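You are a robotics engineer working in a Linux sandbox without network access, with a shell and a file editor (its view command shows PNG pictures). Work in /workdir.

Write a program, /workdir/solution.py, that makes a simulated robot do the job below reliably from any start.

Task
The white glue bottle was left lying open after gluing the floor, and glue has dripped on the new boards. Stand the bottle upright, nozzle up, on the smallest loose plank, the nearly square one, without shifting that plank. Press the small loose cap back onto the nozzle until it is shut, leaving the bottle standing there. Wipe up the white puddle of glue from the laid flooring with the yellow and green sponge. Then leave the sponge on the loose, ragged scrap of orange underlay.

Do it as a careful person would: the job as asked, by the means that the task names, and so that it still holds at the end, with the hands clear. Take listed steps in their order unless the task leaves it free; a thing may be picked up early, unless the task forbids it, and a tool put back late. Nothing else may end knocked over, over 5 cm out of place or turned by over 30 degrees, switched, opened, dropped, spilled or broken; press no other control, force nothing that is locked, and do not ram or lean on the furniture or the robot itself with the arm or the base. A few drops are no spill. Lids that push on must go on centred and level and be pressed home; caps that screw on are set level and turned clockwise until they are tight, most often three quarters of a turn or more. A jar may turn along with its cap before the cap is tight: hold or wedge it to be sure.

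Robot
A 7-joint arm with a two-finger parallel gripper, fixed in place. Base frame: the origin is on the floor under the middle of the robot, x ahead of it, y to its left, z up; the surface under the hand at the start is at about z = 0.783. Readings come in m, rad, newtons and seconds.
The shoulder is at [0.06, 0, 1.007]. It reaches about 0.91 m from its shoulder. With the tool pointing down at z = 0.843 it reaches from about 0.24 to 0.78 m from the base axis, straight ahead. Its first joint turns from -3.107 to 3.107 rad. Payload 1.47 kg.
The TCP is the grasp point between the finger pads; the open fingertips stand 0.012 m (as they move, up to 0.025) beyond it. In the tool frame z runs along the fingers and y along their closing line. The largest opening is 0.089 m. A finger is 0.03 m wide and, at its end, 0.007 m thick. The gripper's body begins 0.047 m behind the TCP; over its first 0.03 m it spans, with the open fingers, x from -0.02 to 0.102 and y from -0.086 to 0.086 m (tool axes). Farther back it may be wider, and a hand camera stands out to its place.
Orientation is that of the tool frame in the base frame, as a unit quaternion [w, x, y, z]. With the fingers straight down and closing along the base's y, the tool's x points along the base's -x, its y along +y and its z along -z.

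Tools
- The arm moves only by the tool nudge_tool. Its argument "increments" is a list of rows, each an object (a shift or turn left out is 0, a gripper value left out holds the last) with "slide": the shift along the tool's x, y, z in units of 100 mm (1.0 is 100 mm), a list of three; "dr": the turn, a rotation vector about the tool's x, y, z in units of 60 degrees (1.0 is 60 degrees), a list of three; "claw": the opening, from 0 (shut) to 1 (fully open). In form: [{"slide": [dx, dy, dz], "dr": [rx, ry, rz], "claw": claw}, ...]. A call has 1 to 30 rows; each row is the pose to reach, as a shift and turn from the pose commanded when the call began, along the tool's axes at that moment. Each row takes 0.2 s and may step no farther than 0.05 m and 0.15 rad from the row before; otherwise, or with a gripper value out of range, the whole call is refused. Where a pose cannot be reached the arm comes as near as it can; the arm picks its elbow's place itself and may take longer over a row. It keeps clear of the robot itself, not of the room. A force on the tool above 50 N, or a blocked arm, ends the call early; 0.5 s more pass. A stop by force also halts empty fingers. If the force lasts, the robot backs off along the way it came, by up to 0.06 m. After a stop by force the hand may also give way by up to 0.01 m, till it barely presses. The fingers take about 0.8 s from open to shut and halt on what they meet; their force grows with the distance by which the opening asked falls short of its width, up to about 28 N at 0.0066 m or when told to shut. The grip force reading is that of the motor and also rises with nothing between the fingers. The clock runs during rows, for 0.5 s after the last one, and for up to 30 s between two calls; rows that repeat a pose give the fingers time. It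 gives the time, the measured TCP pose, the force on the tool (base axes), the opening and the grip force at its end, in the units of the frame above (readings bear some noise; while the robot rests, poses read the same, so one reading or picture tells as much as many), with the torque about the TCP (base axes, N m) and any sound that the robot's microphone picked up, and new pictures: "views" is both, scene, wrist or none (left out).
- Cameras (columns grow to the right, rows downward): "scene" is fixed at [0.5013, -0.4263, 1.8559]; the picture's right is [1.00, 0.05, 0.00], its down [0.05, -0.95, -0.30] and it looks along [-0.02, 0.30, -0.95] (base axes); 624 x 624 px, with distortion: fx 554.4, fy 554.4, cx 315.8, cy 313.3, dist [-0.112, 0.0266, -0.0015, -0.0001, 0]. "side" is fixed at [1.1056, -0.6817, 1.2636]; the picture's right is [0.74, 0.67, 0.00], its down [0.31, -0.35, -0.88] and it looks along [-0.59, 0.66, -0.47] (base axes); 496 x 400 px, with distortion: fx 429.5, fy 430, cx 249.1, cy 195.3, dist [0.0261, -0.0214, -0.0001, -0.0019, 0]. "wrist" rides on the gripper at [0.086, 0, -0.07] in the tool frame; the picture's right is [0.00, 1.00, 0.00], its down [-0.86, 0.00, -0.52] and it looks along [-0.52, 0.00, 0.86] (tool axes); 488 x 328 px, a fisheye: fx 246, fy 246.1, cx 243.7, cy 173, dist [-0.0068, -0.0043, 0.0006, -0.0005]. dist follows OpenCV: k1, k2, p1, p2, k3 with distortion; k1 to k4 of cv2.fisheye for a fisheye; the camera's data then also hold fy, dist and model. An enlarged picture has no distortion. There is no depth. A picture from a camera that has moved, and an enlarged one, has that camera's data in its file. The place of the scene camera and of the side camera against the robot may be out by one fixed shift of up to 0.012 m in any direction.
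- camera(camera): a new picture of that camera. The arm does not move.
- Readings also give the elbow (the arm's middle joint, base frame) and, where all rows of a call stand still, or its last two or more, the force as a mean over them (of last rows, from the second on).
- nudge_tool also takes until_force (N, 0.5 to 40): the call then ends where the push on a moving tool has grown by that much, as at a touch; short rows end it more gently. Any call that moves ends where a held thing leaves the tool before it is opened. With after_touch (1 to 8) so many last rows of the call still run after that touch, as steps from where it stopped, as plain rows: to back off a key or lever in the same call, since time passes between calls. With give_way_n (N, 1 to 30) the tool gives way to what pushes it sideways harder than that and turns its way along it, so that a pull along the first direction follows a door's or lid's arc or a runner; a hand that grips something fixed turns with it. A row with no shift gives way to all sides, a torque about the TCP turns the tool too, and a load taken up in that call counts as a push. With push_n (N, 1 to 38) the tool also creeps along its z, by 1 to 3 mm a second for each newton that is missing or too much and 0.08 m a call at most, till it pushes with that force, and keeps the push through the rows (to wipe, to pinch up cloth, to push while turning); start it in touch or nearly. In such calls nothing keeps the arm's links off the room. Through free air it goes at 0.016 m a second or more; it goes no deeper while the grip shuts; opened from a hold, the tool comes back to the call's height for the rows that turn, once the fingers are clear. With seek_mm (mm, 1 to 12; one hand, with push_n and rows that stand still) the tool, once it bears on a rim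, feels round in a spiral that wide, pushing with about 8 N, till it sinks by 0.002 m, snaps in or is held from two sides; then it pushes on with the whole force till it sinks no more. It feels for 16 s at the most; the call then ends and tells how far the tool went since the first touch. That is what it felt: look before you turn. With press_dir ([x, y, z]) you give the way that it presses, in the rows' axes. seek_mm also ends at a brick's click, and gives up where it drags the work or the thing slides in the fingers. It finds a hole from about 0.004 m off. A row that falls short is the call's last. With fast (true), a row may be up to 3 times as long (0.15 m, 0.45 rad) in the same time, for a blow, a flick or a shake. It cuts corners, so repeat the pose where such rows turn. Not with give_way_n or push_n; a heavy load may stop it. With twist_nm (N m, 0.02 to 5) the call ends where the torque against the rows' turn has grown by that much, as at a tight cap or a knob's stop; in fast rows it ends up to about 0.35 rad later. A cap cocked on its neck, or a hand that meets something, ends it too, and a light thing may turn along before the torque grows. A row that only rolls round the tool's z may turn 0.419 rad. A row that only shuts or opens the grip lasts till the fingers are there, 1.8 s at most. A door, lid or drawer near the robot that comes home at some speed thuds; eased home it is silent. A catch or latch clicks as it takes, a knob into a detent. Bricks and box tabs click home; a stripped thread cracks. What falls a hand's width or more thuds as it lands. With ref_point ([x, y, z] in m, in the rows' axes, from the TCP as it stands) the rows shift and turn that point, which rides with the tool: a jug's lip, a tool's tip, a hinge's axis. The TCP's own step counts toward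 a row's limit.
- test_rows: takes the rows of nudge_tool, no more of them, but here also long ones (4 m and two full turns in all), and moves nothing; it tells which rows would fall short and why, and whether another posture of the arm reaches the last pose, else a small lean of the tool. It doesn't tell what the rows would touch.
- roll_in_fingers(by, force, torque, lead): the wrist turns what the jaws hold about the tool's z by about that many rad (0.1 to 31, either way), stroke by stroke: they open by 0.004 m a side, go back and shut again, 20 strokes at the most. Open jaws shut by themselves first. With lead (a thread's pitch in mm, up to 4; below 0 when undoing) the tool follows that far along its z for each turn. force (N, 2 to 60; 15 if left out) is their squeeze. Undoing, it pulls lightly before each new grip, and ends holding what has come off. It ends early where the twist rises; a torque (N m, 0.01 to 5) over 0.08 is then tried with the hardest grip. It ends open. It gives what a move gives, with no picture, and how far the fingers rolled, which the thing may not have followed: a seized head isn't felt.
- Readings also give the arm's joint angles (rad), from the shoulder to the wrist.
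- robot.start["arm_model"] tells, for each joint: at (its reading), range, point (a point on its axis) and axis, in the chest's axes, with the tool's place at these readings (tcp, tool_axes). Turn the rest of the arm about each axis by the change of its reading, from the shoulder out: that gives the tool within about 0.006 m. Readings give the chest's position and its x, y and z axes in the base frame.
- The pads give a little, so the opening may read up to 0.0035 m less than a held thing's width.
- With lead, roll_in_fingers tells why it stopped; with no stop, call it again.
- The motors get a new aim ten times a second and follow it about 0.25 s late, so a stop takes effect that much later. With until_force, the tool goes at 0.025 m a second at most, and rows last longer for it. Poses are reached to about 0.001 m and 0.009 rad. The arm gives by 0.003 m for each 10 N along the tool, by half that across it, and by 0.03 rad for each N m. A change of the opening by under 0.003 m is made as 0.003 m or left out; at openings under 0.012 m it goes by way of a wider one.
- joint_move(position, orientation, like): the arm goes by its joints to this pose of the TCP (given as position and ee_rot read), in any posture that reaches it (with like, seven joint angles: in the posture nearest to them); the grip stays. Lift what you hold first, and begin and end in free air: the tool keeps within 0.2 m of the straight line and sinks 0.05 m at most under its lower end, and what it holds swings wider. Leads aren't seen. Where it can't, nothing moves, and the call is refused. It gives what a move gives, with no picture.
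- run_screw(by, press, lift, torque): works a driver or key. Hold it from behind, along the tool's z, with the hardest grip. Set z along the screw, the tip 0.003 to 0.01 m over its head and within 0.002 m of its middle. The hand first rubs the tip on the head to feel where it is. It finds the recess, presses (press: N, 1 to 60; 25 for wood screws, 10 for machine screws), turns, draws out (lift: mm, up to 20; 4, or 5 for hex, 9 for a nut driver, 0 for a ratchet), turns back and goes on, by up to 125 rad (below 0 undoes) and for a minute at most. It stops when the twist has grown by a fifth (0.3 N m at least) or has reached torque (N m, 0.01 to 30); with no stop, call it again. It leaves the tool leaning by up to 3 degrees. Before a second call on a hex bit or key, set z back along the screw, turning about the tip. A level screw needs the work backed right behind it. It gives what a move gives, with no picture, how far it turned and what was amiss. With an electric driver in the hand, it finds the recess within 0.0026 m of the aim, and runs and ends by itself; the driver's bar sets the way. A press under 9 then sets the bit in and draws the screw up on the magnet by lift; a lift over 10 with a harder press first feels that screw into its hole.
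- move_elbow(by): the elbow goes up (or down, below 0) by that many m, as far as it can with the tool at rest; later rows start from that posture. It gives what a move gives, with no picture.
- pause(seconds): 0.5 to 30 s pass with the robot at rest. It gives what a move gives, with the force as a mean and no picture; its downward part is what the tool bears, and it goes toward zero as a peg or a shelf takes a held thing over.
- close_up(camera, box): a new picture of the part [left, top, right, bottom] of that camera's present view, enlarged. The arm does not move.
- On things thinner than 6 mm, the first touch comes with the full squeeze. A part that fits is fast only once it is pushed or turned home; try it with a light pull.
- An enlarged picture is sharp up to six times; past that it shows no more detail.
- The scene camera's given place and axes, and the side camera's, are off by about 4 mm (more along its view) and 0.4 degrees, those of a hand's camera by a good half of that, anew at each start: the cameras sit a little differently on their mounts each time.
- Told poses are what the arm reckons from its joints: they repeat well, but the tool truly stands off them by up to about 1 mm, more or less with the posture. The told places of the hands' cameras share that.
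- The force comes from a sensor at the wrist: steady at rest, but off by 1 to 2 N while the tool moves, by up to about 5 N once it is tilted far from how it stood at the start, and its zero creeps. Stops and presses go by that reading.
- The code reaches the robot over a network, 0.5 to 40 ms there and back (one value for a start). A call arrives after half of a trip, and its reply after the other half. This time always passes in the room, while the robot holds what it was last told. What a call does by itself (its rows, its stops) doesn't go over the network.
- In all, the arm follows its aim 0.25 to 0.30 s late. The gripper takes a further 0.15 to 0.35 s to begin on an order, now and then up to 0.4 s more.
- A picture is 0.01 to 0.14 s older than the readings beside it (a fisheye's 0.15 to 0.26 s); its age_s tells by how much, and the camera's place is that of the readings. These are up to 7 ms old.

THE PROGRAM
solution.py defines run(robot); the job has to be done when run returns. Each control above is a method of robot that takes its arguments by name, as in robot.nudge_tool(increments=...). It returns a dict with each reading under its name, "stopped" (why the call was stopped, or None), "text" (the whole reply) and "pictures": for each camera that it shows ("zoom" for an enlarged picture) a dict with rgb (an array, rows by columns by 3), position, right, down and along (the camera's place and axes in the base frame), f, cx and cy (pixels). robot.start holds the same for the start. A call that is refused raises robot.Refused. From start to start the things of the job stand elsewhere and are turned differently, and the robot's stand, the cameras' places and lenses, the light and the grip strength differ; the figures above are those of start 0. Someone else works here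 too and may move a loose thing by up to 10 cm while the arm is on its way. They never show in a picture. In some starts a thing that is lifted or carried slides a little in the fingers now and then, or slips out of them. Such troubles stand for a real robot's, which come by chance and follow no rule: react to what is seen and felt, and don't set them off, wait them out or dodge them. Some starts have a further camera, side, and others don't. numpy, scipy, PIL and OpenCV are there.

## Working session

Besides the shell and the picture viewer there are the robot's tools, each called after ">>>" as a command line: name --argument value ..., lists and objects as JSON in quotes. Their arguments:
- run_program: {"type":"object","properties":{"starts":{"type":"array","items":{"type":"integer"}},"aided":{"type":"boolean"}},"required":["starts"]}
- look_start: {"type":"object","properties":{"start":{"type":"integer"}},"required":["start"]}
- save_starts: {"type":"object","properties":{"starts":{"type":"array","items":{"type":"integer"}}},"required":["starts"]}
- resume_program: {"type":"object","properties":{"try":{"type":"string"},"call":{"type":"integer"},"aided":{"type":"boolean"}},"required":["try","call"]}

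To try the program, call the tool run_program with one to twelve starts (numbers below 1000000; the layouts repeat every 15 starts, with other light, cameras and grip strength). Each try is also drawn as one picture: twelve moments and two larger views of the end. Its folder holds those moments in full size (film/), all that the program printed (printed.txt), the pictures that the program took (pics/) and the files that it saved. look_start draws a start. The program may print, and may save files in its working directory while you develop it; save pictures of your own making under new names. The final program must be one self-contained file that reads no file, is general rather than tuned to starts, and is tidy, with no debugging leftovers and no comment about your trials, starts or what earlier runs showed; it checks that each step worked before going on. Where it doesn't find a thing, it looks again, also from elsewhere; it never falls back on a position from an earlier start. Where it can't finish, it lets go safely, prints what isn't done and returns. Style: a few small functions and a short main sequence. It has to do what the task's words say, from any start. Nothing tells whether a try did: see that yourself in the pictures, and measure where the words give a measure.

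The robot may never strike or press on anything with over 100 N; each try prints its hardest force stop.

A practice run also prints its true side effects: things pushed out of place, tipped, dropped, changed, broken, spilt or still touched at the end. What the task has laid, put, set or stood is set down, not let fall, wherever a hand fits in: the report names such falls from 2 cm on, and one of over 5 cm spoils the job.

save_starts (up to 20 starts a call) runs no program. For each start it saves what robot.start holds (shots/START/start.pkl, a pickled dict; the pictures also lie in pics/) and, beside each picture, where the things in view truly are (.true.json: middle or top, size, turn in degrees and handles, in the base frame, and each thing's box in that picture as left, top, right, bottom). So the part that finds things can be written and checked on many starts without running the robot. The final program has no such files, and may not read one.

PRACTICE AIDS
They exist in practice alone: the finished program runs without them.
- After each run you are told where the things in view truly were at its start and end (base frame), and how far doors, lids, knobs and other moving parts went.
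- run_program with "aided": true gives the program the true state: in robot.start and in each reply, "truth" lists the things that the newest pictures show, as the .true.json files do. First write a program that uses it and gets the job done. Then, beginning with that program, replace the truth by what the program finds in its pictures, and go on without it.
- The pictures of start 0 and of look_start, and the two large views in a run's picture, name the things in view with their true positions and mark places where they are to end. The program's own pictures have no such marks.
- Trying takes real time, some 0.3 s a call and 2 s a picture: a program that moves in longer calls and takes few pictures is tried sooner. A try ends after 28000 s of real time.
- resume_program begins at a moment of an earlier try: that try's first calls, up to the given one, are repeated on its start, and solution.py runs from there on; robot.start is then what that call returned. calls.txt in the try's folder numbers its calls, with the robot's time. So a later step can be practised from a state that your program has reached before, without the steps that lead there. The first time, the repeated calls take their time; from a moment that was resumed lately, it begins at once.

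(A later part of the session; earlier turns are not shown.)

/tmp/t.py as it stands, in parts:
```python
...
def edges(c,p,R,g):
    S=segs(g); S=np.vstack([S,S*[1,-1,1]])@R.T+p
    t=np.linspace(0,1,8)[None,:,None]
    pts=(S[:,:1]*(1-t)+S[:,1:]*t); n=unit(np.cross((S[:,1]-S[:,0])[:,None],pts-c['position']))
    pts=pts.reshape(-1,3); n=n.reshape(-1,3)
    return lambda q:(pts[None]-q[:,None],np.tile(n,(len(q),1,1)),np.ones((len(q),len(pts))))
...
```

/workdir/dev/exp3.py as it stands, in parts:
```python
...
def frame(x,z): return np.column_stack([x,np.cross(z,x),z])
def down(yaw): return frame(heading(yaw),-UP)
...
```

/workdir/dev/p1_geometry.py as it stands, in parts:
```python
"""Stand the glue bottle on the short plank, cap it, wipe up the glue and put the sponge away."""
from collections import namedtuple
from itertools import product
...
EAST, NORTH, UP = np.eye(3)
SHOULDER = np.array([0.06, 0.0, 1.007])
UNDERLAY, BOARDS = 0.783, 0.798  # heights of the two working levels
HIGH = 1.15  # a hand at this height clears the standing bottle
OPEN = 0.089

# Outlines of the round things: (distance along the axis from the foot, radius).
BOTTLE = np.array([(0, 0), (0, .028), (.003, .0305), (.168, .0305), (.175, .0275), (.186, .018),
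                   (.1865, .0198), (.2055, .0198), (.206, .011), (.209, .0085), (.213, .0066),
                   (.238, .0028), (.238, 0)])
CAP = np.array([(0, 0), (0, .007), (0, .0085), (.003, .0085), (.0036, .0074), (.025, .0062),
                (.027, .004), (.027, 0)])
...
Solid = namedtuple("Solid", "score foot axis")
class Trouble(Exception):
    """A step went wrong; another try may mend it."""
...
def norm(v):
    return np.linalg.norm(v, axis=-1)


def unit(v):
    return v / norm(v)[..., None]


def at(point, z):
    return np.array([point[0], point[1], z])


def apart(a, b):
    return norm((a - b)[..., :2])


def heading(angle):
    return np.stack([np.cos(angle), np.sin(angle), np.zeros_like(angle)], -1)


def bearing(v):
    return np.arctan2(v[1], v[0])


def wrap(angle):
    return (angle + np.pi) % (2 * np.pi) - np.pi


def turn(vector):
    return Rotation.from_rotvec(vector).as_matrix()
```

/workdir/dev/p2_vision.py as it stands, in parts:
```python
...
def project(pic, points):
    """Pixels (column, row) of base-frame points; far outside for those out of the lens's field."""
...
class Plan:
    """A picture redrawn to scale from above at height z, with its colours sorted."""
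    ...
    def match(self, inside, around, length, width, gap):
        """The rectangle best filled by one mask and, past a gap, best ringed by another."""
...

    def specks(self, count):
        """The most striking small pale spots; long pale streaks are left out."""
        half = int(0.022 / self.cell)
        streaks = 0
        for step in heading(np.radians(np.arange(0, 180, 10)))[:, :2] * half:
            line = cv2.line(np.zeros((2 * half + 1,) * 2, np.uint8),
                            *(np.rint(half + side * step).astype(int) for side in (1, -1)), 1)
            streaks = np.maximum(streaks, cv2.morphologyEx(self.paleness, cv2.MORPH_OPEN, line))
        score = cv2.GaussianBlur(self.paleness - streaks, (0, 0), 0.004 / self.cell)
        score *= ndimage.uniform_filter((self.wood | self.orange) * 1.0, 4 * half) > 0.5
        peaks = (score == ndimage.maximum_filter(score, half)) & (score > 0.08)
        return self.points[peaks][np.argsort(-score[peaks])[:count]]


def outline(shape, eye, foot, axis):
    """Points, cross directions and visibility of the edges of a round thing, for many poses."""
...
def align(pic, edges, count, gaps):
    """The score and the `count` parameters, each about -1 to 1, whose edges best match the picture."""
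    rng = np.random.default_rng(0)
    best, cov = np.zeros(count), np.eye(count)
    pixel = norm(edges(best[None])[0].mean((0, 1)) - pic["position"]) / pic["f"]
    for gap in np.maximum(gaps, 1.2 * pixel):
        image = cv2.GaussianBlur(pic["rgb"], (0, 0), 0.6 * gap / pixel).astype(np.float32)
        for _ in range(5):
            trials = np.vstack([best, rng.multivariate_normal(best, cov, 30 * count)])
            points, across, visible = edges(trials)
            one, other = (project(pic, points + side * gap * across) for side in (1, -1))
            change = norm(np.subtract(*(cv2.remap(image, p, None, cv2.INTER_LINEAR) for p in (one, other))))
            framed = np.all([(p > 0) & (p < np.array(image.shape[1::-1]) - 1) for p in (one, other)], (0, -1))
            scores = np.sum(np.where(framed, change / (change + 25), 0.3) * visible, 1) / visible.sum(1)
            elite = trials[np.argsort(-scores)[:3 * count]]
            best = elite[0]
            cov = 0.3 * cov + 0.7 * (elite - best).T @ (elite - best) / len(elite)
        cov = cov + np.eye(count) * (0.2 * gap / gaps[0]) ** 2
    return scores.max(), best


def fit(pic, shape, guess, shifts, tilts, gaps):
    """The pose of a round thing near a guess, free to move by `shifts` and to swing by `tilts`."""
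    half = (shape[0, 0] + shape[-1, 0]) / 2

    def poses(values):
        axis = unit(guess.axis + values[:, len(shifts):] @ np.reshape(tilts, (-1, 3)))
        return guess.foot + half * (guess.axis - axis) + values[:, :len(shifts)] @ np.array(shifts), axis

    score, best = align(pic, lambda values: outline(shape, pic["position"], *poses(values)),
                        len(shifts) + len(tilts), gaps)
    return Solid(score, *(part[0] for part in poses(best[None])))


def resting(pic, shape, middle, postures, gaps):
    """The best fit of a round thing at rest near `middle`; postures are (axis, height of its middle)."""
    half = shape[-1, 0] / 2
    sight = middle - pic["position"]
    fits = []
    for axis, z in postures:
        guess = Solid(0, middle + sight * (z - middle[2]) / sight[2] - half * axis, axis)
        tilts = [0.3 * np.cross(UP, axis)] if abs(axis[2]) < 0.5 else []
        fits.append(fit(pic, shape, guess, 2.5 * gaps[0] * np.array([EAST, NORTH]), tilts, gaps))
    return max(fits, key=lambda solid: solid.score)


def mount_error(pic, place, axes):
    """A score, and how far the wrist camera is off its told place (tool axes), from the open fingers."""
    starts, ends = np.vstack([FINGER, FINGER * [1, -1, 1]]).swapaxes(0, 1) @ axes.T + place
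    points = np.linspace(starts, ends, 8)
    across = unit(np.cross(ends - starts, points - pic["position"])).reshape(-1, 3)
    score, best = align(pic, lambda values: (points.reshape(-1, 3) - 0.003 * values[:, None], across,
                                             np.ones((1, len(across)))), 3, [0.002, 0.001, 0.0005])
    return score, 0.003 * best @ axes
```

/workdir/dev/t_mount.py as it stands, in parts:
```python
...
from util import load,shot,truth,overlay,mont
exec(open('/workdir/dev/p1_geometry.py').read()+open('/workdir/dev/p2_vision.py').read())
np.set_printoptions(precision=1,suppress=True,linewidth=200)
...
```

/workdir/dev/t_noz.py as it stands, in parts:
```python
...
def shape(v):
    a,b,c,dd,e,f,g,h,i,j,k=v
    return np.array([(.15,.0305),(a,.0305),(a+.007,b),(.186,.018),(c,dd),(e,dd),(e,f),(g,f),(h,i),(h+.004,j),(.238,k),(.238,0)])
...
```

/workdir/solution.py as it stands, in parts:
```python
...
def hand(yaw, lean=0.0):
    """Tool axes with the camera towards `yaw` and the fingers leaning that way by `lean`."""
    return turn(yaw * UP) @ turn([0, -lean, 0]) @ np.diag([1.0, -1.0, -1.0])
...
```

View /workdir/pics/m.png

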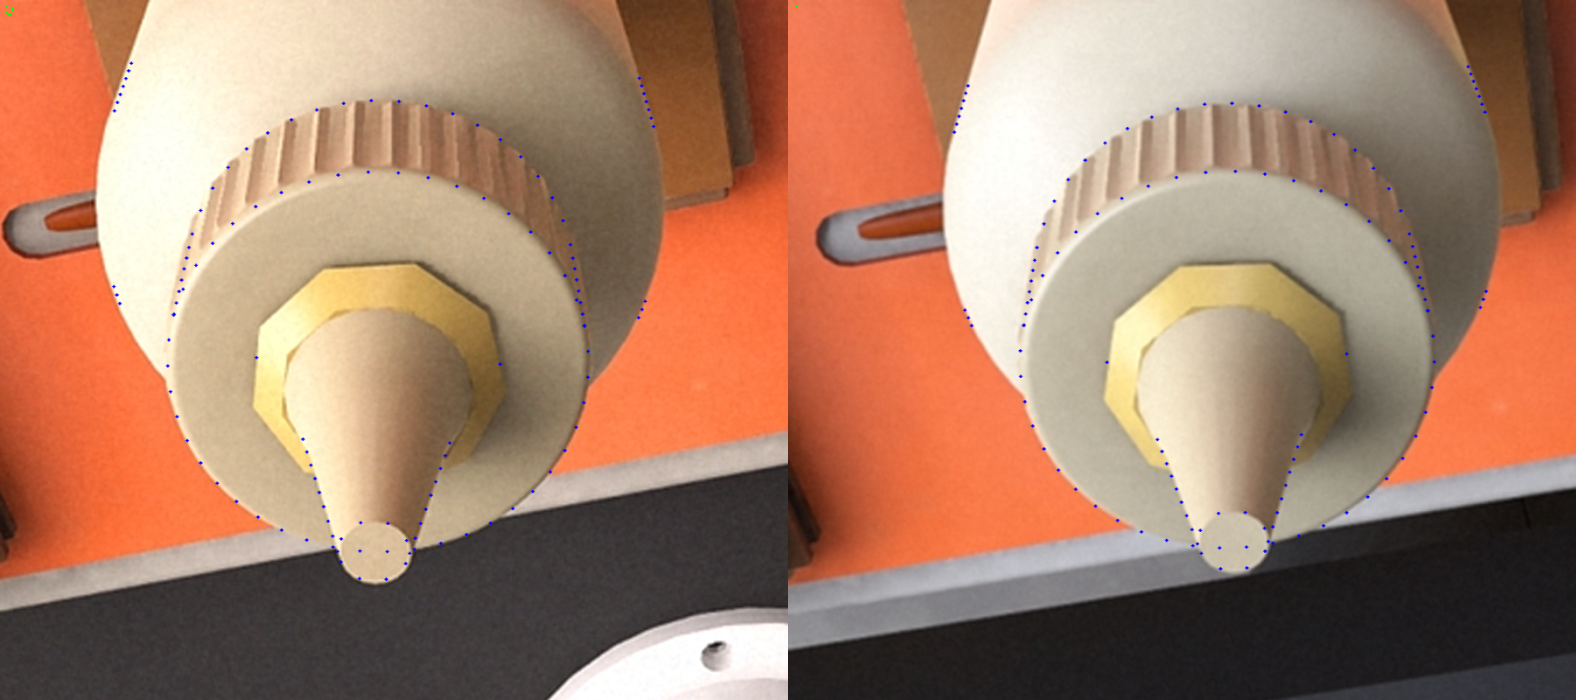

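```bash
cd /workdir; python - <<'E'
s=open('dev/p1_geometry.py').read()
a=s.index('BOTTLE = '); b=s.index('CAP = ')
s=s[:a]+'''BOTTLE = np.array([(0, 0), (0, .028), (.003, .0305), (.1685, .0305), (.1755, .0285), (.186, .018),
                   (.1867, .0195), (.2057, .0195), (.2057, .0113), (.2065, .0113), (.2095, .0083),
                   (.2143, .007), (.238, .0028), (.238, 0)])
NECK = np.vstack([(.15, .0305), BOTTLE[3:]])
'''+s[b:]
s=s.replace('HIGH = 1.15','HIGH = 1.13').replace('''OPEN = 0.089
''','''OPEN = 0.089  # the widest opening
TIP = 0.025  # how far nearly shut fingers reach beyond the TCP
WAIST, SEAT, NOZZLE = 0.125, 0.217, 0.238  # from the bottle's foot: grip, shut cap's mouth, tip
''').replace('''
Patch =''','''# Balls (x, y, z, radius) that enclose the hand in the tool frame.
HAND = np.array([(0, .04, -.01, .02), (0, -.04, -.01, .02), (0, .062, -.06, .026), (0, -.062, -.06, .026),
                 (.073, .015, -.07, .03), (.073, -.015, -.07, .03), (0, 0, -.11, .05), (0, 0, -.17, .05),
                 (0, 0, -.24, .06)])

Patch =''')
a=s.index('def turn(')
s=s[:a]+'''def azimuth(point):
    return bearing(point - SHOULDER)


def best(found):
    return max(found, key=lambda thing: thing.score, default=Solid(0, None, None))


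class Pose(namedtuple("Pose", "place yaw lean")):
    """A pose of the hand: its camera faces `yaw`, and the fingers lean that way from straight down."""

    @property
    def axes(self):
        out, cos, sin = heading(self.yaw), np.cos(self.lean), np.sin(self.lean)
        return np.column_stack([cos * out + sin * UP, (out[1], -out[0], 0), sin * out - cos * UP])

    @property
    def roll(self):
        """About the angle of the arm's last joint."""
        return wrap(azimuth(self.place) - self.yaw)

    @property
    def spare(self):
        """How much farther the arm could stretch."""
        fingers = self.axes[:, 2]
        span = self.place - 0.247 * fingers - SHOULDER
        return 0.649 - np.hypot(span @ fingers, norm(span - span @ fingers * fingers) - 0.076)

    def moved(self, shift):
        return self._replace(place=self.place + shift)

    def back(self, distance):
        return self.moved(-distance * self.axes[:, 2])

    def aloft(self):
        """The nearest pose at travelling height that the arm can reach."""
        pose = self._replace(place=at(self.place, HIGH))
        while pose.spare < 0.03:
            pose = pose.moved(-0.01 * heading(azimuth(pose.place)))
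        return pose

    def reachable(self):
        wrist = self.back(0.247).place
        return (abs(self.roll) < 2.8 and apart(wrist, SHOULDER) > 0.17
                and min(self.spare, self.back(0.07).spare) > 0.02)

    def room(self, bottle):
        """The gap between the hand and the standing bottle."""
        return np.min(apart(self.place + HAND[:, :3] @ self.axes.T, bottle.foot) - HAND[:, 3]) - 0.0305

    def holding(self, solid):
        """A thing's pose in the tool frame."""
        return solid._replace(foot=(solid.foot - self.place) @ self.axes, axis=solid.axis @ self.axes)

    def carrying(self, held):
        """The base-frame pose of a thing given in the tool frame."""
        return held._replace(foot=self.place + self.axes @ held.foot, axis=self.axes @ held.axis)


def upright(held, foot, roll):
    """The pose of the hand that brings a held thing upright with its foot at a point."""
    pose = Pose(foot, azimuth(foot) - roll, np.arctan2(held.axis[0], -held.axis[2]))
    return pose.moved(-pose.axes @ held.foot)


'''
open('dev/p1_geometry.py','w').write(s)
s=open('dev/p2_vision.py').read()
s=s.replace('best, cov','top, cov').replace('edges(best[None])','edges(top[None])').replace('np.vstack([best, rng.multivariate_normal(best,','np.vstack([top, rng.multivariate_normal(top,').replace('best = elite[0]','top = elite[0]').replace('(elite - best)','(elite - top)').replace('scores.max(), best','scores.max(), top').replace('score, best = align','score, values = align').replace('poses(best[None])','poses(values[None])').replace('0.003 * best @','0.003 * values @').replace('lambda values: outline(shape, pic["position"], *poses(values))','lambda trials: outline(shape, pic["position"], *poses(trials))').replace('lambda values: (points.reshape(-1, 3) - 0.003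 * values','lambda trials: (points.reshape(-1, 3) - 0.003 * trials')
a=s.index('def resting('); b=s.index('def mount_error(')
s=s[:a]+'''def resting(pic, shape, point, postures, gaps):
    """The round thing at rest on the line of sight through a point, trying each posture of its axis."""
    half = shape[-1, 0] / 2

    def settle(point, axis, level):
        z = level + np.max((half - shape[:, 0]) * axis[2] + shape[:, 1] * norm(axis[:2]))
        sight = point - pic["position"]
        guess = Solid(0, point + sight * (z - point[2]) / sight[2] - half * axis, axis)
        tilts = [0.25 * np.cross(UP, axis)] if abs(axis[2]) < 0.5 else []
        return fit(pic, shape, guess, 2.5 * gaps[0] * np.array([EAST, NORTH]), tilts, gaps)

    rough = best(settle(point, axis, (UNDERLAY + BOARDS) / 2) for axis in postures)
    return best(settle(rough.foot + half * rough.axis, rough.axis, level) for level in (UNDERLAY, BOARDS))


'''+s[b:]
s=s.replace('''    def specks(''','''    def blobs(self):
        """The middles of the larger pale shapes that lie on the work."""
        labels, count = ndimage.label(ndimage.binary_opening(self.pale, iterations=int(0.014 / self.cell)))
        parts = [labels == n for n in range(1, count + 1)]
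        middles = [self.points[part].mean(0) for part in parts if 0.001 < part.sum() * self.cell ** 2 < 0.03]
        return [middle for middle in middles
                if (self.wood | self.orange)[apart(self.points, middle) < 0.15].mean() > 0.45]

    def specks(''')
open('dev/p2_vision.py','w').write(s)
E
cat > dev/p3_arm.py <<'E'
# ---------------------------------------------------------------- the arm

class Arm:
    """Moves that check themselves, and pictures with the wrist camera's place corrected."""

    def __init__(self, robot):
        self.robot, self.state = robot, robot.start
        self.picked = None  # where the thing in the hand was taken from
        self.mount = 0.5, np.zeros(3)

    @property
    def place(self):
        return np.array(self.state["position"])

    @property
    def axes(self):
        return Rotation.from_quat(np.roll(self.state["ee_rot"], -1)).as_matrix()

    @property
    def pose(self):
        yaw = bearing(self.axes[:, 1]) + np.pi / 2
        return Pose(self.place, yaw, np.arctan2(heading(yaw) @ self.axes[:, 2], -self.axes[2, 2]))

    def go(self, goal, step=0.03, pivot=np.zeros(3), **options):
        """Move so that the tool point `pivot` goes straight; tell whether a touch ended the move."""
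        start = self.pose
        swing = wrap(goal.yaw - start.yaw)
        if abs(swing) > 0.3:
            swing = azimuth(goal.place) - goal.roll - azimuth(start.place) + start.roll
        first, last = start.place + start.axes @ pivot, goal.place + goal.axes @ pivot
        count = int(max(norm(last - first) / step, np.hypot(swing, goal.lean - start.lean) / 0.09)) + 1
        path = [Pose(first + t * (last - first), start.yaw + t * swing, start.lean + t * (goal.lean - start.lean))
                for t in np.arange(1, count + 1) / count]
        for done in range(0, count, 30):
            rows = [{"slide": list((pose.place - pose.axes @ pivot - self.place) @ self.axes * 10),
                     "dr": list(Rotation.from_matrix(self.axes.T @ pose.axes).as_rotvec() / np.radians(60))}
                    for pose in path[done:done + 30]]
            self.state = self.robot.nudge_tool(increments=rows, **options)
            self.check_hold()
            if "as was asked" in (self.state["stopped"] or ""):
                return True
            if self.state["stopped"]:
                raise Trouble(self.state["stopped"])
        if norm(self.place - goal.place) > 0.015:
            raise Trouble("a pose was out of reach")
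        return False

    def shift(self, shift, **options):
        return self.go(self.pose.moved(shift), **options)

    def grip(self, opening):
        self.state = self.robot.nudge_tool(increments=[{"claw": opening / OPEN}])

    def check_hold(self):
        state = self.state
        if self.picked and ("left the tool" in (state["stopped"] or "")
                            or state["opening"] < 0.008 or state["grasp_force"] < 1.5):
            self.picked = None
            raise Trouble("the fingers lost their hold")

    def hover(self, pose):
        """Rise, and go over everything to travelling height above a pose."""
        goal = pose.aloft()
        if norm(goal.place - self.place) < 0.005 and np.allclose(goal.axes, self.axes, atol=0.03):
            return
        self.go(self.pose.aloft())
        self.go(self.pose._replace(lean=0).aloft())
        level = goal._replace(lean=0).aloft()
        try:
            self.state = self.robot.joint_move(
                position=list(level.place), like=[azimuth(level.place), 0, 0, 1.8, 0, 1.3, level.roll],
                orientation=list(np.roll(Rotation.from_matrix(level.axes).as_quat(), 1)))
        except self.robot.Refused:
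            self.go(level)
        self.go(goal)

    def approach(self, pose, distance):
        self.hover(pose.back(distance))
        self.go(pose.back(distance))

    def take(self, pose, opening, narrowest, widest):
        """Reach in to a pose, close the fingers and check the width of what they hold."""
        if self.go(pose, until_force=5):
            if norm(self.place - pose.place) > 0.008:
                raise Trouble("something is in the way of the fingers")
            self.go(self.pose.back(0.001))
        self.grip(opening)
        if not narrowest < self.state["opening"] < widest:
            raise Trouble("the fingers did not close on the thing")
        self.picked = self.pose
        self.check_hold()

    def release(self, opening=OPEN):
        self.picked = None
        self.grip(opening)
        if self.place[2] < HIGH - 0.02:
            self.go(self.pose.back(0.1 if self.pose.back(0.1).spare > 0.01 else 0.05))

    def set_down(self, pose, depth=0.008):
        """Lower the held thing from above until it touches, at most `depth` below a pose, and let go."""
        self.go(pose._replace(place=at(pose.place, self.place[2])), step=0.02)
        if not self.go(pose.moved(-depth * UP), step=0.004, until_force=4):
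            raise Trouble("there was nothing to set the thing on")
        self.release()

    def let_go(self):
        """Put back whatever is held, and draw the hand clear."""
        if self.picked:
            with suppress(Trouble, self.robot.Refused):
                self.shift(0.04 * UP)
                self.set_down(self.picked, 0.03)
        with suppress(Trouble, self.robot.Refused):
            self.release()
            self.go(self.pose.aloft())

    def picture(self, camera):
        pic = self.robot.camera(camera=camera)["pictures"][camera]
        if camera == "wrist" and self.state["opening"] > OPEN - 0.001:
            self.mount = max(self.mount, mount_error(pic, self.place, self.axes), key=lambda m: m[0])
        return self.corrected(pic, camera)

    def corrected(self, pic, camera):
        error = self.axes @ self.mount[1] if camera == "wrist" else 0
        return {**pic, "position": pic["position"] + error, "camera": camera}

    def zoom(self, pic, point, radius):
        """An enlargement round a point, from the camera that has just taken `pic`."""
        size = np.array(pic["rgb"].shape[1::-1])
        half = np.clip(pic["f"] * radius / norm(point - pic["position"]), 20, size.min() / 2 - 1)
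        centre = np.clip(project(pic, point), half, size - half)
        reply = self.robot.close_up(camera=pic["camera"], box=[int(v) for v in (*centre - half, *centre + half)])
        return self.corrected(reply["pictures"]["zoom"], pic["camera"])

    def look_at(self, point):
        """A wrist picture of a point from travelling height."""
        pose = Pose(point, azimuth(point), 0).aloft()
        self.hover(pose._replace(lean=np.arctan2(apart(point, pose.place), 0.4) + 0.15))
        return self.picture("wrist")

    def views(self):
        """Pictures of the whole work: from above with the arm out of the way, then from the hand."""
        for side in np.array([1.4, -1.4]) * (1 if self.place[1] > 0 else -1):
            self.hover(Pose(SHOULDER + 0.33 * heading(side), side, 0))
            yield self.picture("scene")
        for reach, angle in [(0.4, 0.6), (0.4, -0.4), (0.65, -0.6), (0.65, 0.0), (0.65, 0.6)]:
            yield self.look_at(SHOULDER + reach * heading(angle))


E
cat > dev/p4_find.py <<'E'
# ---------------------------------------------------------------- finding things

def find(arm, name, finder):
    """A thing from the first view that shows it clearly."""
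    for pic in arm.views():
        found = finder(arm, pic)
        if found.score > CLEAR:
            return found
    raise Trouble(f"the {name} is nowhere to be seen")


def confirm(found, name):
    if found.score < CLEAR:
        raise Trouble(f"the {name} is not where it was seen")
    return found


def plank_in(arm, pic):
    plan = Plan(pic, BOARDS)
    return plan.match(plan.wood | plan.pale, plan.orange, 0.15, 0.112, 0.004)


def puddle_in(arm, pic):
    plan = Plan(pic, BOARDS)
    return plan.match(plan.pale, plan.wood, 0.05, 0.035, 0.022)


def scrap_in(arm, pic):
    plan = Plan(pic, BOARDS)
    return plan.match(plan.orange | plan.green, plan.wood, 0.2, 0.07, 0.015)


def sponge_in(arm, pic):
    rough = Plan(pic, BOARDS + 0.03)
    middle = rough.match(rough.green, ~rough.green, 0.09, 0.062, 0).middle
    plan = Plan(pic, BOARDS + 0.03, middle[:2], 0.1, 0.001)
    return plan.match(plan.green, ~plan.green, 0.09, 0.062, 0)


def bottle_in(arm, pic):
    """The bottle, standing or lying."""
    postures = [UP, *heading(np.arange(10) * np.pi / 5)]
    return best(resting(arm.zoom(pic, point, 0.18), BOTTLE, point, postures, [0.008, 0.004, 0.0015])
                for point in Plan(pic, BOARDS + 0.03).blobs())


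def cap_in(arm, pic, **area):
    """The loose cap, standing, upside down or lying."""
    postures = [UP, -UP, *unit(heading(np.arange(8) * np.pi / 4) - 0.08 * UP)]
    return best(resting(arm.zoom(pic, point, 0.04), CAP, point, postures, [0.002, 0.001, 0.0004])
                for point in Plan(pic, BOARDS, **area).specks(2 if area else 8))


def bottle_near(pic, bottle):
    """The bottle's exact pose, from a near view and a rough one."""
    tilts = [] if bottle.axis[2] > 0.9 else [0.04 * np.cross(UP, bottle.axis), 0.02 * UP]
    shifts = [0.01 * EAST, 0.01 * NORTH] + [0.003 * UP] * bool(tilts)
    return confirm(fit(pic, BOTTLE, bottle, shifts, tilts, [0.005, 0.002, 0.001]), "bottle")


def neck_near(arm, bottle):
    """The standing bottle's exact place, from its collar and nozzle."""
    pic = arm.zoom(arm.picture("wrist"), bottle.foot + 0.2 * UP, 0.05)
    return confirm(fit(pic, NECK, bottle, [0.004 * EAST, 0.004 * NORTH], [], [0.003, 0.001, 0.0005]), "nozzle")


def cap_on(arm, bottle):
    """The best fit of the cap on the nozzle."""
    seat = Solid(0, bottle.foot + SEAT * UP, UP)
    pic = arm.zoom(arm.picture("wrist"), seat.foot + 0.01 * UP, 0.03)
    return fit(pic, CAP, seat, [0.0005 * EAST, 0.0005 * NORTH, 0.002 * UP], [], [0.001, 0.0004])


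def cap_in_hand(arm, held):
    """The held cap's pose in the tool frame, allowing for a slide downwards and a swing."""
    pose = arm.pose
    cap, across = pose.carrying(held), pose.axes[:, 1]
    pic = arm.zoom(arm.picture("wrist"), cap.foot + 0.0135 * cap.axis, 0.025)
    cap = fit(pic, CAP, cap, [0.003 * UP, 0.0007 * across],
              [0.05 * np.cross(across, cap.axis), 0.02 * across], [0.0015, 0.0007, 0.0003])
    return pose.holding(cap)


E
cat > dev/p5_task.py <<'E'
# ---------------------------------------------------------------- the bottle

def first_reachable(poses):
    return next((pose for pose in poses if pose.reachable()), None)


def raising_grip(bottle):
    """A grip from which the bottle can be set upright, if the arm reaches one."""
    waist = bottle.foot + WAIST * bottle.axis
    if bottle.axis[2] > 0.9:
        grips = (Pose(waist, azimuth(waist) - roll, -1.19) for roll in (1.48, -1.48, 1.1, -1.1))
    else:
        grips = (Pose(waist, bearing(-bottle.axis), lean) for lean in (0.38, 0.3, 0.21))
    return first_reachable(grip.back(-0.002) for grip in grips)


def fetching_grip(bottle):
    """A grip at the lying bottle's balance point, leaning outwards if the reach asks for it."""
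    middle = bottle.foot + 0.09 * bottle.axis
    yaws = sorted([bearing(bottle.axis), bearing(-bottle.axis)], key=lambda yaw: abs(wrap(azimuth(middle) - yaw)))
    return first_reachable(Pose(middle, yaw, lean).back(-0.002) for yaw in yaws for lean in np.arange(0, 0.7, 0.08))


def take_bottle(arm, bottle, gripper):
    """Approach, look again from near and grip; gives the bottle's pose in the tool frame."""
    for attempt in range(2):
        grip = gripper(bottle)
        if grip is None:
            raise Trouble("the bottle is out of reach")
        if attempt == 0:
            arm.approach(grip, 0.1 if bottle.axis[2] > 0.9 else 0.07)
            bottle = bottle_near(arm.picture("wrist"), bottle)
    arm.go(grip.back(0.06))
    arm.take(grip, 0, 0.054, 0.065)
    return arm.pose.holding(bottle)


def free_spot(plan, bottle, cap):
    """The roomiest pose on the bare underlay from which the lying bottle can be raised."""
    taken = ndimage.binary_opening(~plan.orange, iterations=3)
    for s in np.arange(0, NOZZLE, 0.01):
        taken &= apart(plan.points, bottle.foot + s * bottle.axis) > 0.055
    if cap.score > CLEAR:
        taken |= apart(plan.points, cap.foot) < 0.02
    room = ndimage.distance_transform_edt(~taken) * plan.cell
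    feet = plan.points[room > 0.02][::3]
    spots = []
    for swing in np.radians(np.arange(-60, 61, 10)):
        axis = heading(bearing(bottle.axis) + swing)
        margins = [ndimage.map_coordinates(room, (feet + s * axis - plan.points[0, 0]).T[1::-1] / plan.cell, order=0) - r
                   for s, r in [(0.01, 0.04), (0.06, 0.03), (WAIST, 0.055), (0.18, 0.025), (NOZZLE, 0.005)]]
        spots += [Solid(margin - 0.005 * abs(swing), at(foot, UNDERLAY + 0.0305), axis)
                  for margin, foot in zip(np.min(margins, 0), feet) if margin > 0]
    for spot in sorted(spots, key=lambda spot: -spot.score):
        grip = raising_grip(spot)
        if grip and grip.spare > 0.05 and abs(grip.roll) < 2.6:
            return spot
    raise Trouble("there is no room to raise the bottle")


def fetch_bottle(arm, bottle, plank):
    """Lay the bottle where the hand can get round it."""
    pic = arm.look_at((plank.middle + 2 * bottle.foot) / 3)
    spot = free_spot(Plan(pic, UNDERLAY), bottle, cap_in(arm, pic))
    held = take_bottle(arm, bottle, fetching_grip)
    arm.shift(0.035 * UP, step=0.01)
    pose = arm.pose
    pose = pose._replace(yaw=pose.yaw + bearing(spot.axis) - bearing(pose.carrying(held).axis))
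    arm.set_down(pose._replace(place=spot.foot - pose.axes @ held.foot))


def stand_bottle(arm, bottle, plank):
    """Raise the bottle about its foot, carry it low to the plank and set it down."""
    middle = confirm(plank_in(arm, arm.look_at(plank.middle)), "plank").middle
    held = take_bottle(arm, bottle, raising_grip)
    roll = np.copysign(1.48, arm.pose.roll)
    arm.shift(0.035 * UP, step=0.01)
    arm.go(upright(held, at(arm.pose.carrying(held).foot, BOARDS + 0.024), roll), pivot=held.foot)
    plan = Plan(arm.picture("scene"), BOARDS, plank.middle[:2], 0.04)
    if plan.orange.mean() > 0.1:
        raise Trouble("the plank is not where it was seen")
    arm.set_down(upright(held, at(middle, BOARDS), roll))


def stands_on(bottle, plank):
    offset = bottle.foot - plank.middle
    return (bottle.axis[2] > 0.9 and abs(offset @ heading(plank.yaw)) < 0.045
            and abs(offset @ heading(plank.yaw + np.pi / 2)) < 0.03)


# ---------------------------------------------------------------- the cap

def roomiest(poses, bottle):
    """The first reachable pose that leaves the standing bottle ample room, or else the most."""
    poses = [pose for pose in poses if pose.reachable() and pose.room(bottle) > 0.003]
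    if not poses:
        raise Trouble("the hand cannot get there")
    return max(poses, key=lambda pose: min(pose.room(bottle), 0.025))


def cap_grip(cap, bottle):
    if abs(cap.axis[2]) < 0.5:
        tips = at(cap.foot + 0.02 * cap.axis, cap.foot[2] - 0.007)
        grips = [Pose(tips, bearing(side * cap.axis), 0) for side in (1, -1)]
    else:
        tips = cap.foot + 0.0135 * cap.axis - 0.003 * UP
        grips = [Pose(tips, azimuth(tips) + side * roll, lean)
                 for lean, roll, side in product((0, 0.3, 0.6), np.arange(0, 2.8, 0.45), (1, -1))]
    return roomiest([grip.back(TIP) for grip in grips], bottle)


def take_cap(arm, cap, bottle):
    """Approach, look again from near and grip; gives the cap's pose in the tool frame."""
    arm.approach(cap_grip(cap, bottle), 0.07)
    cap = confirm(cap_in(arm, arm.picture("wrist"), middle=cap.foot[:2], reach=0.05, cell=0.001), "cap")
    grip = cap_grip(cap, bottle)
    if abs(grip.roll - arm.pose.roll) > 0.4:
        arm.approach(grip, 0.07)
    arm.go(grip.back(0.04))
    arm.grip(0.035)
    arm.take(grip, 0, 0.009, 0.019)
    held = arm.pose.holding(cap)
    return held._replace(foot=held.foot * [1, 0, 1], axis=unit(held.axis * [1, 0, 1]))


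def press_cap(arm, held, bottle, roll):
    """Feel the held cap over the nozzle and press it until it snaps shut."""
    for offset in (0, 0.0025, -0.0025, 0.005, -0.005):
        arm.go(upright(held, bottle.foot + (NOZZLE + 0.03) * UP, roll))
        bottle, held = neck_near(arm, bottle), cap_in_hand(arm, held)
        pose = upright(held, bottle.foot + (NOZZLE + 0.005) * UP, roll)
        arm.go(pose.moved(offset * heading(pose.yaw)), step=0.01)
        if not arm.shift(-0.014 * UP, step=0.002, until_force=3):
            for force in (18, 25):
                arm.shift(-0.022 * UP, step=0.003, until_force=force)
                if "snap" in str(arm.state.get("heard")):
                    return arm.release(0.04)
        arm.go(pose, step=0.01)
    raise Trouble("the cap did not snap shut")


def cap_bottle(arm, bottle, cap):
    """Bring the cap from wherever it is and shut it; one that is upside down is only laid on its side."""
    held = take_cap(arm, cap, bottle)
    arm.shift(0.03 * UP, step=0.01)
    if arm.pose.carrying(held).axis[2] < -0.5:
        arm.go(arm.pose._replace(lean=0.9))
        return arm.set_down(arm.picked._replace(lean=0.9), 0.02)
    arm.go(arm.pose.aloft())
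    held = cap_in_hand(arm, held)
    roll = 0 if held.axis[2] < -0.95 else np.copysign(1.48, arm.pose.roll)
    arm.go(upright(held, at(bottle.foot, HIGH + (0.03 if roll else -0.035)), roll))
    press_cap(arm, held, bottle, roll)


# ---------------------------------------------------------------- the sponge

def sponge_grip(sponge, bottle):
    tips = at(sponge.middle, BOARDS + 0.016)
    grips = [Pose(tips, sponge.yaw + half, lean).back(0.02) for lean in (0, 0.25, 0.5) for half in (0, np.pi)]
    return roomiest(sorted(grips, key=lambda grip: (grip.lean, abs(grip.roll))), bottle)


def take_sponge(arm, sponge, bottle):
    for _ in range(2):
        arm.approach(sponge_grip(sponge, bottle), 0.12)
        seen, sponge = sponge, confirm(sponge_in(arm, arm.picture("wrist")), "sponge")
        grip = sponge_grip(sponge, bottle)
        if apart(seen.middle, sponge.middle) < 0.03 and abs(grip.roll - arm.pose.roll) < 0.4:
            arm.go(grip.back(0.05))
            arm.take(grip, 0.046, 0.04, 0.06)
            return arm.shift(0.04 * UP, step=0.01)
    raise Trouble("the sponge does not lie still")


def glue_left(arm, over):
    """Points of glue on the boards, from three looks past the held sponge."""
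    along, points = heading(over.yaw), []
    for offset in (0.08, 0, -0.08):
        window = over.place + offset * along
        arm.go(over._replace(place=at(window - 0.06 * along, BOARDS + 0.19), lean=0))
        plan = Plan(arm.picture("wrist"), BOARDS, window[:2], 0.1, 0.001)
        points.append(plan.points[plan.pale & (abs((plan.points - window) @ along) < 0.04)
                                  & (abs((plan.points - window) @ over.axes[:, 1]) < 0.085)])
    return np.vstack(points)


def stroke(arm, over, start, end):
    """Set the sponge down at one point and draw it slowly, pressed on the boards, to another."""
    for height in (arm.place[2], over.place[2] + 0.015):
        arm.go(over._replace(place=at(start, height)))
    arm.shift(-0.03 * UP, step=0.004, until_force=3)
    for point in np.linspace(start, end, int(apart(start, end) / 0.06) + 2)[1:]:
        arm.go(over._replace(place=at(point, arm.place[2])), step=0.0022, push_n=7,
               press_dir=list(-UP @ over.axes))
    arm.shift(0.02 * UP, step=0.01)


def wipe(arm, puddle):
    """Wipe lane by lane, along the puddle's length, until no glue shows."""
    arm.go(arm.pose._replace(place=at(puddle.middle, arm.place[2])))
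    over = min((arm.picked._replace(place=at(puddle.middle, arm.picked.place[2]), yaw=puddle.yaw + half)
                for half in (0, np.pi)), key=lambda pose: abs(pose.roll))
    along, across, way = heading(over.yaw), over.axes[:, 1], 1
    for _ in range(6):
        glue = glue_left(arm, over)
        if len(glue) < 30:
            return
        ends = np.array([(glue @ along).min() - 0.05, (glue @ along).max() + 0.05])
        left, right = (glue @ across).min(), (glue @ across).max()
        middle, aside = (left + right) / 2, (right - left) / 2 - 0.01
        for lane in [middle, middle + aside, middle - aside, middle] if aside > 0.008 else [middle]:
            stroke(arm, over, *(end * along + lane * across for end in ends[::way]))
            way = -way
    if len(glue_left(arm, over)) > 150:
        raise Trouble("glue is left on the boards")


def stow_sponge(arm, scrap):
    """Set the held sponge on the scrap, lengthwise and flat as far as the reach allows."""
    for _ in range(3):
        tips = at(scrap.middle, BOARDS + 0.019)
        swings = sorted(np.arange(-1.5, 1.6, 0.15), key=abs)
        pose = first_reachable(Pose(tips, scrap.yaw + half + swing, arm.picked.lean + tilt).back(0.02)
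                               for tilt, swing, half in product(np.arange(0, 0.7, 0.1), swings, (0, np.pi))
                               if np.cos(scrap.yaw + half + swing - azimuth(tips)) > -0.1)
        if pose is None:
            raise Trouble("the scrap is out of reach")
        arm.go(pose.moved(0.05 * UP).back(0.08).moved(-0.04 * heading(pose.yaw)))
        if Plan(arm.picture("wrist"), BOARDS, tips[:2], 0.02, 0.001).orange.mean() > 0.8:
            arm.go(pose.moved(0.05 * UP))
            return arm.set_down(pose)
        arm.go(Pose(at(SHOULDER + 0.35 * heading(azimuth(tips) - 0.3), arm.place[2]), azimuth(tips), 0))
        scrap = confirm(scrap_in(arm, arm.picture("scene")), "scrap")
    raise Trouble("the scrap does not lie still")


# ---------------------------------------------------------------- the job

STEPS = ["standing the bottle on the plank", "shutting the cap", "wiping up the glue",
         "leaving the sponge on the scrap"]


def advance(arm, job):
    """Look at how things stand, and do the first step that is still open."""
    job["puddle"] = job["puddle"] or find(arm, "puddle", puddle_in)
    plank, bottle = find(arm, "plank", plank_in), find(arm, "bottle", bottle_in)
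    job["done"] = 0
    if not stands_on(bottle, plank):
        bottle = bottle_near(arm.look_at(bottle.foot + 0.1 * bottle.axis), bottle)
        return (stand_bottle if raising_grip(bottle) else fetch_bottle)(arm, bottle, plank)

    job["done"] = 1
    arm.hover(Pose(bottle.foot, azimuth(bottle.foot), 0))
    bottle = neck_near(arm, bottle._replace(foot=at(bottle.foot, BOARDS)))
    cap = cap_on(arm, bottle)
    if cap.score < CLEAR or cap.foot[2] > BOARDS + SEAT + 0.002:
        return cap_bottle(arm, bottle, cap if cap.score > CLEAR else find(arm, "cap", cap_in))

    job["done"] = 2 + job["wiped"]
    sponge, scrap = find(arm, "sponge", sponge_in), find(arm, "scrap", scrap_in)
    if job["wiped"] and apart(sponge.middle, scrap.middle) < 0.04:
        job["done"] = 4
        return
    scrap = confirm(scrap_in(arm, arm.look_at(scrap.middle)), "scrap")
    take_sponge(arm, sponge, bottle)
    if not job["wiped"]:
        wipe(arm, job["puddle"])
        job["wiped"] = True
    stow_sponge(arm, scrap)


def run(robot):
    arm, job = Arm(robot), {"done": 0, "puddle": None, "wiped": False}
    for _ in range(20):
        try:
            advance(arm, job)
        except (Trouble, robot.Refused) as trouble:
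            print("Looking again:", trouble)
            arm.let_go()
        if job["done"] == len(STEPS):
            print("The job is done.")
            return
    print("Not done:", "; ".join(STEPS[job["done"]:]))
E
sed -i 's/^from collections import namedtuple/from collections import namedtuple\nfrom contextlib import suppress/; s/^OPEN = 0.089 .*/&\nCLEAR = 0.5  # the score from which a thing counts as seen/' dev/p1_geometry.py
cat > dev/h_log.py <<'E'


# ---- dev hooks
import json as _json, time as _time, builtins as _b
np.set_printoptions(precision=4,suppress=True,linewidth=200)
_log=open('log.txt','w'); T={}; _t0=_time.time()
def log(*a): _b.print(*a,file=_log,flush=True)
def print(*a): log('PRINT',*a); _b.print(*[str(x)[:60] for x in a])
class Spy:
    def __init__(s,robot): s.r=robot; s.start=robot.start; s.Refused=robot.Refused; s.n=0; s.note(robot.start)
    def note(s,r):
        for t in r.get('truth',[]): T[t['name']]=t
    def __getattr__(s,n):
        def call(**kw):
            s.n+=1
            try: r=getattr(s.r,n)(**kw)
            except s.Refused as e: log('  REFUSED',n,str(e)[:200]); raise
            s.note(r)
            if 'position' in r and n not in ('camera','close_up'):
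                ex={k:v for k,v in r.items() if k in('heard',) or 'reach' in k}
                log(f'  {s.n} {n[:5]}',r['clock'],r['position'],'q',np.round(r['joint angles'],1).tolist(),'F',r['wrist_force'],r['opening'],r['grasp_force'],{k:v for k,v in kw.items() if k in('until_force','push_n')} or '',(r['stopped'] or '')[:50],ex or '')
            return r
        return call
def _wrap(name,true=None):
    f=globals()[name]
    def g(*a,**k):
        r=f(*a,**k); extra=''
        if true in T and hasattr(r,'score') and r[1] is not None:
            c=r.middle if isinstance(r,Patch) else None
            if c is None:
                s=a[0].pose.carrying(r) if name=='cap_in_hand' else r
                c=s.foot+s.axis*(0.0135 if 'cap' in true else 0.119)
            extra=f'err {np.round((c-T[true]["centre"])*1000,1)} tilt {T[true].get("tilt")}'
        log(f'{name} [{_time.time()-_t0:.0f}s]',(len(r) if name=='glue_left' else (round(float(r.score),2),*r[1:]) if hasattr(r,'score') else r),extra)
        return r
    globals()[name]=g
for _n,_t in [('plank_in','short plank'),('puddle_in',0),('scrap_in','underlay scrap'),('sponge_in','sponge'),('bottle_in','floor glue bottle'),('cap_in','nozzle cap'),('bottle_near','floor glue bottle'),('neck_near','floor glue bottle'),('cap_on','nozzle cap'),('cap_in_hand','nozzle cap'),('free_spot',0),('glue_left',0),('resting',0)]:
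    if _n in globals(): _wrap(_n,_t)
_confirm=confirm
def confirm(found,name):
    if found.score<CLEAR: log('CONFIRM FAILS',name,found)
    return _confirm(found,name)
_run=run
def run(robot):
    r=Spy(robot); prepare(r); _run(r); _b.print(f'real {_time.time()-_t0:.0f}s')
def prepare(robot): pass
E
cat > dev/build.sh <<'E'
#!/bin/bash
cd /workdir/dev; cat p1_geometry.py p2_vision.py p3_arm.py p4_find.py p5_task.py > main.py
f="main.py"; for h in "$@"; do f="$f h_$h.py"; done; cat $f > ../solution.py; python -m pyflakes main.py 2>/dev/null; python -c "import ast;ast.parse(open('/workdir/solution.py').read())"; wc -l main.py
E
chmod +x dev/build.sh; dev/build.sh log
```

```text
828 main.py
```

>>> run_program --starts '[0,9]' --aided true

```text
start 0: the program crashed; ended at 9 s after 8 calls; force stops 0; side effects: sponge was laid on the spill, not wiped over it; picture: runs/012_start0/film.png
truly, at the start (base frame, m): floor glue bottle middle [0.7, 0.178, 0.813], turned -73.0 degrees; short plank middle [0.328, 0.137, 0.79], turned 0.0 degrees; sponge middle [0.258, -0.026, 0.814]; underlay scrap middle [0.645, -0.337, 0.799], turned -2.0 degrees; full plank middle [0.655, 0.392, 0.82], turned -82.0 degrees; full plank middle [0.651, 0.383, 0.805], turned -83.0 degrees; full plank middle [0.647, 0.374, 0.79], turned -84.0 degrees; nozzle cap middle [0.53, 0.0, 0.796], turned -90.0 degrees
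truly, at the end (base frame, m): floor glue bottle middle [0.7, 0.178, 0.813], turned -73.0 degrees; short plank middle [0.328, 0.137, 0.79], turned 0.0 degrees; sponge middle [0.258, -0.026, 0.814]; underlay scrap middle [0.645, -0.337, 0.799], turned -2.0 degrees
   ~~~~~~~^^^^^^^^^^
  File "solution.py", line 791, in advance
    plank, bottle = find(arm, "plank", plank_in), find(arm, "bottle", bottle_in)
                                                  ~~~~^^^^^^^^^^^^^^^^^^^^^^^^^^
  File "solution.py", line 467, in find
    found = finder(arm, pic)
  File "solution.py", line 855, in g
    r=f(*a,**k); extra=''
  File "solution.py", line 504, in bottle_in
    return best(resting(arm.zoom(pic, point, 0.18), BOTTLE, point, postures, [0.008, 0.004, 0.0015])
                for point in Plan(pic, BOARDS + 0.03).blobs())
  File "solution.py", line 78, in best
    return max(found, key=lambda thing: thing.score, default=Solid(0, None, None))
  File "solution.py", line 504, in <genexpr>
    return best(resting(arm.zoom(pic, point, 0.18), BOTTLE, point, postures, [0.008, 0.004, 0.0015])
                ~~~~~~~^^^^^^^^^^^^^^^^^^^^^^^^^^^^^^^^^^^^^^^^^^^^^^^^^^^^^^^^^^^^^^^^^^^^^^^^^^^^^
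  File "solution.py", line 855, in g
    r=f(*a,**k); extra=''
  File "solution.py", line 300, in resting
    rough = best(settle(point, axis, (UNDERLAY + BOARDS) / 2) for axis in postures)
  File "solution.py", line 78, in best
    return max(found, key=lambda thing: thing.score, default=Solid(0, None, None))
  File "solution.py", line 300, in <genexpr>
    rough = best(settle(point, axis, (UNDERLAY + BOARDS) / 2) for axis in postures)
                 ~~~~~~^^^^^^^^^^^^^^^^^^^^^^^^^^^^^^^^^^^^^^
  File "solution.py", line 298, in settle
    return fit(pic, shape, guess, 2.5 * gaps[0] * np.array([EAST, NORTH]), tilts, gaps)
  File "solution.py", line 284, in fit
    score, values = align(pic, lambda trials: outline(shape, pic["position"], *poses(trials)),
                    ~~~~~^^^^^^^^^^^^^^^^^^^^^^^^^^^^^^^^^^^^^^^^^^^^^^^^^^^^^^^^^^^^^^^^^^^^^
                        len(shifts) + len(tilts), gaps)
                        ^^^^^^^^^^^^^^^^^^^^^^^^^^^^^^^
  File "solution.py", line 263, in align
    trials = np.vstack([best, rng.multivariate_normal(top, cov, 30 * count)])
    return _nx.concatenate(arrs, 0, dtype=dtype, casting=casting)
           ~~~~~~~~~~~~~~~^^^^^^^^^^^^^^^^^^^^^^^^^^^^^^^^^^^^^^^
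ValueError: all the input array dimensions except for the concatenation axis must match exactly, but along dimension 1, the array at index 0 has size 1 and the array at index 1 has size 2

start 9: the program crashed; ended at 9 s after 8 calls; force stops 0; side effects: sponge was laid on the spill, not wiped over it; picture: runs/012_start9/film.png
truly, at the start (base frame, m): floor glue bottle middle [0.75, 0.428, 0.813], turned -73.0 degrees; short plank middle [0.378, 0.387, 0.79], turned 0.0 degrees; sponge middle [0.361, 0.233, 0.814]; underlay scrap middle [0.772, -0.169, 0.799], turned -161.0 degrees; nozzle cap middle [0.58, 0.25, 0.796], turned -90.0 degrees
truly, at the end (base frame, m): floor glue bottle middle [0.75, 0.428, 0.813], turned -73.0 degrees; short plank middle [0.378, 0.387, 0.79], turned 0.0 degrees; sponge middle [0.361, 0.233, 0.814]; underlay scrap middle [0.772, -0.169, 0.799], turned -161.0 degrees
   ~~~~~~~^^^^^^^^^^
  File "solution.py", line 791, in advance
    plank, bottle = find(arm, "plank", plank_in), find(arm, "bottle", bottle_in)
                                                  ~~~~^^^^^^^^^^^^^^^^^^^^^^^^^^
  File "solution.py", line 467, in find
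    found = finder(arm, pic)
  File "solution.py", line 855, in g
    r=f(*a,**k); extra=''
  File "solution.py", line 504, in bottle_in
    return best(resting(arm.zoom(pic, point, 0.18), BOTTLE, point, postures, [0.008, 0.004, 0.0015])
                for point in Plan(pic, BOARDS + 0.03).blobs())
  File "solution.py", line 78, in best
    return max(found, key=lambda thing: thing.score, default=Solid(0, None, None))
  File "solution.py", line 504, in <genexpr>
    return best(resting(arm.zoom(pic, point, 0.18), BOTTLE, point, postures, [0.008, 0.004, 0.0015])
                ~~~~~~~^^^^^^^^^^^^^^^^^^^^^^^^^^^^^^^^^^^^^^^^^^^^^^^^^^^^^^^^^^^^^^^^^^^^^^^^^^^^^
  File "solution.py", line 855, in g
    r=f(*a,**k); extra=''
  File "solution.py", line 300, in resting
    rough = best(settle(point, axis, (UNDERLAY + BOARDS) / 2) for axis in postures)
  File "solution.py", line 78, in best
    return max(found, key=lambda thing: thing.score, default=Solid(0, None, None))
  File "solution.py", line 300, in <genexpr>
    rough = best(settle(point, axis, (UNDERLAY + BOARDS) / 2) for axis in postures)
                 ~~~~~~^^^^^^^^^^^^^^^^^^^^^^^^^^^^^^^^^^^^^^
  File "solution.py", line 298, in settle
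    return fit(pic, shape, guess, 2.5 * gaps[0] * np.array([EAST, NORTH]), tilts, gaps)
  File "solution.py", line 284, in fit
    score, values = align(pic, lambda trials: outline(shape, pic["position"], *poses(trials)),
                    ~~~~~^^^^^^^^^^^^^^^^^^^^^^^^^^^^^^^^^^^^^^^^^^^^^^^^^^^^^^^^^^^^^^^^^^^^^
                        len(shifts) + len(tilts), gaps)
                        ^^^^^^^^^^^^^^^^^^^^^^^^^^^^^^^
  File "solution.py", line 263, in align
    trials = np.vstack([best, rng.multivariate_normal(top, cov, 30 * count)])
    return _nx.concatenate(arrs, 0, dtype=dtype, casting=casting)
           ~~~~~~~~~~~~~~~^^^^^^^^^^^^^^^^^^^^^^^^^^^^^^^^^^^^^^^
ValueError: all the input array dimensions except for the concatenation axis must match exactly, but along dimension 1, the array at index 0 has size 1 and the array at index 1 has size 2
```

```bash
cd /workdir; sed -i 's/np.vstack(\[best, rng/np.vstack([top, rng/' dev/p2_vision.py; python - <<'E'
s=open('dev/h_log.py').read()
s=s.replace("    r=Spy(robot); prepare(r); _run(r); _b.print","    import traceback\n    r=Spy(robot)\n    try: prepare(r); _run(r)\n    except Exception as e: log(traceback.format_exc()); _b.print('CRASH',repr(e)[:100])\n    _b.print")
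open('dev/h_log.py','w').write(s)
E
dev/build.sh log
```

```text
828 main.py
```

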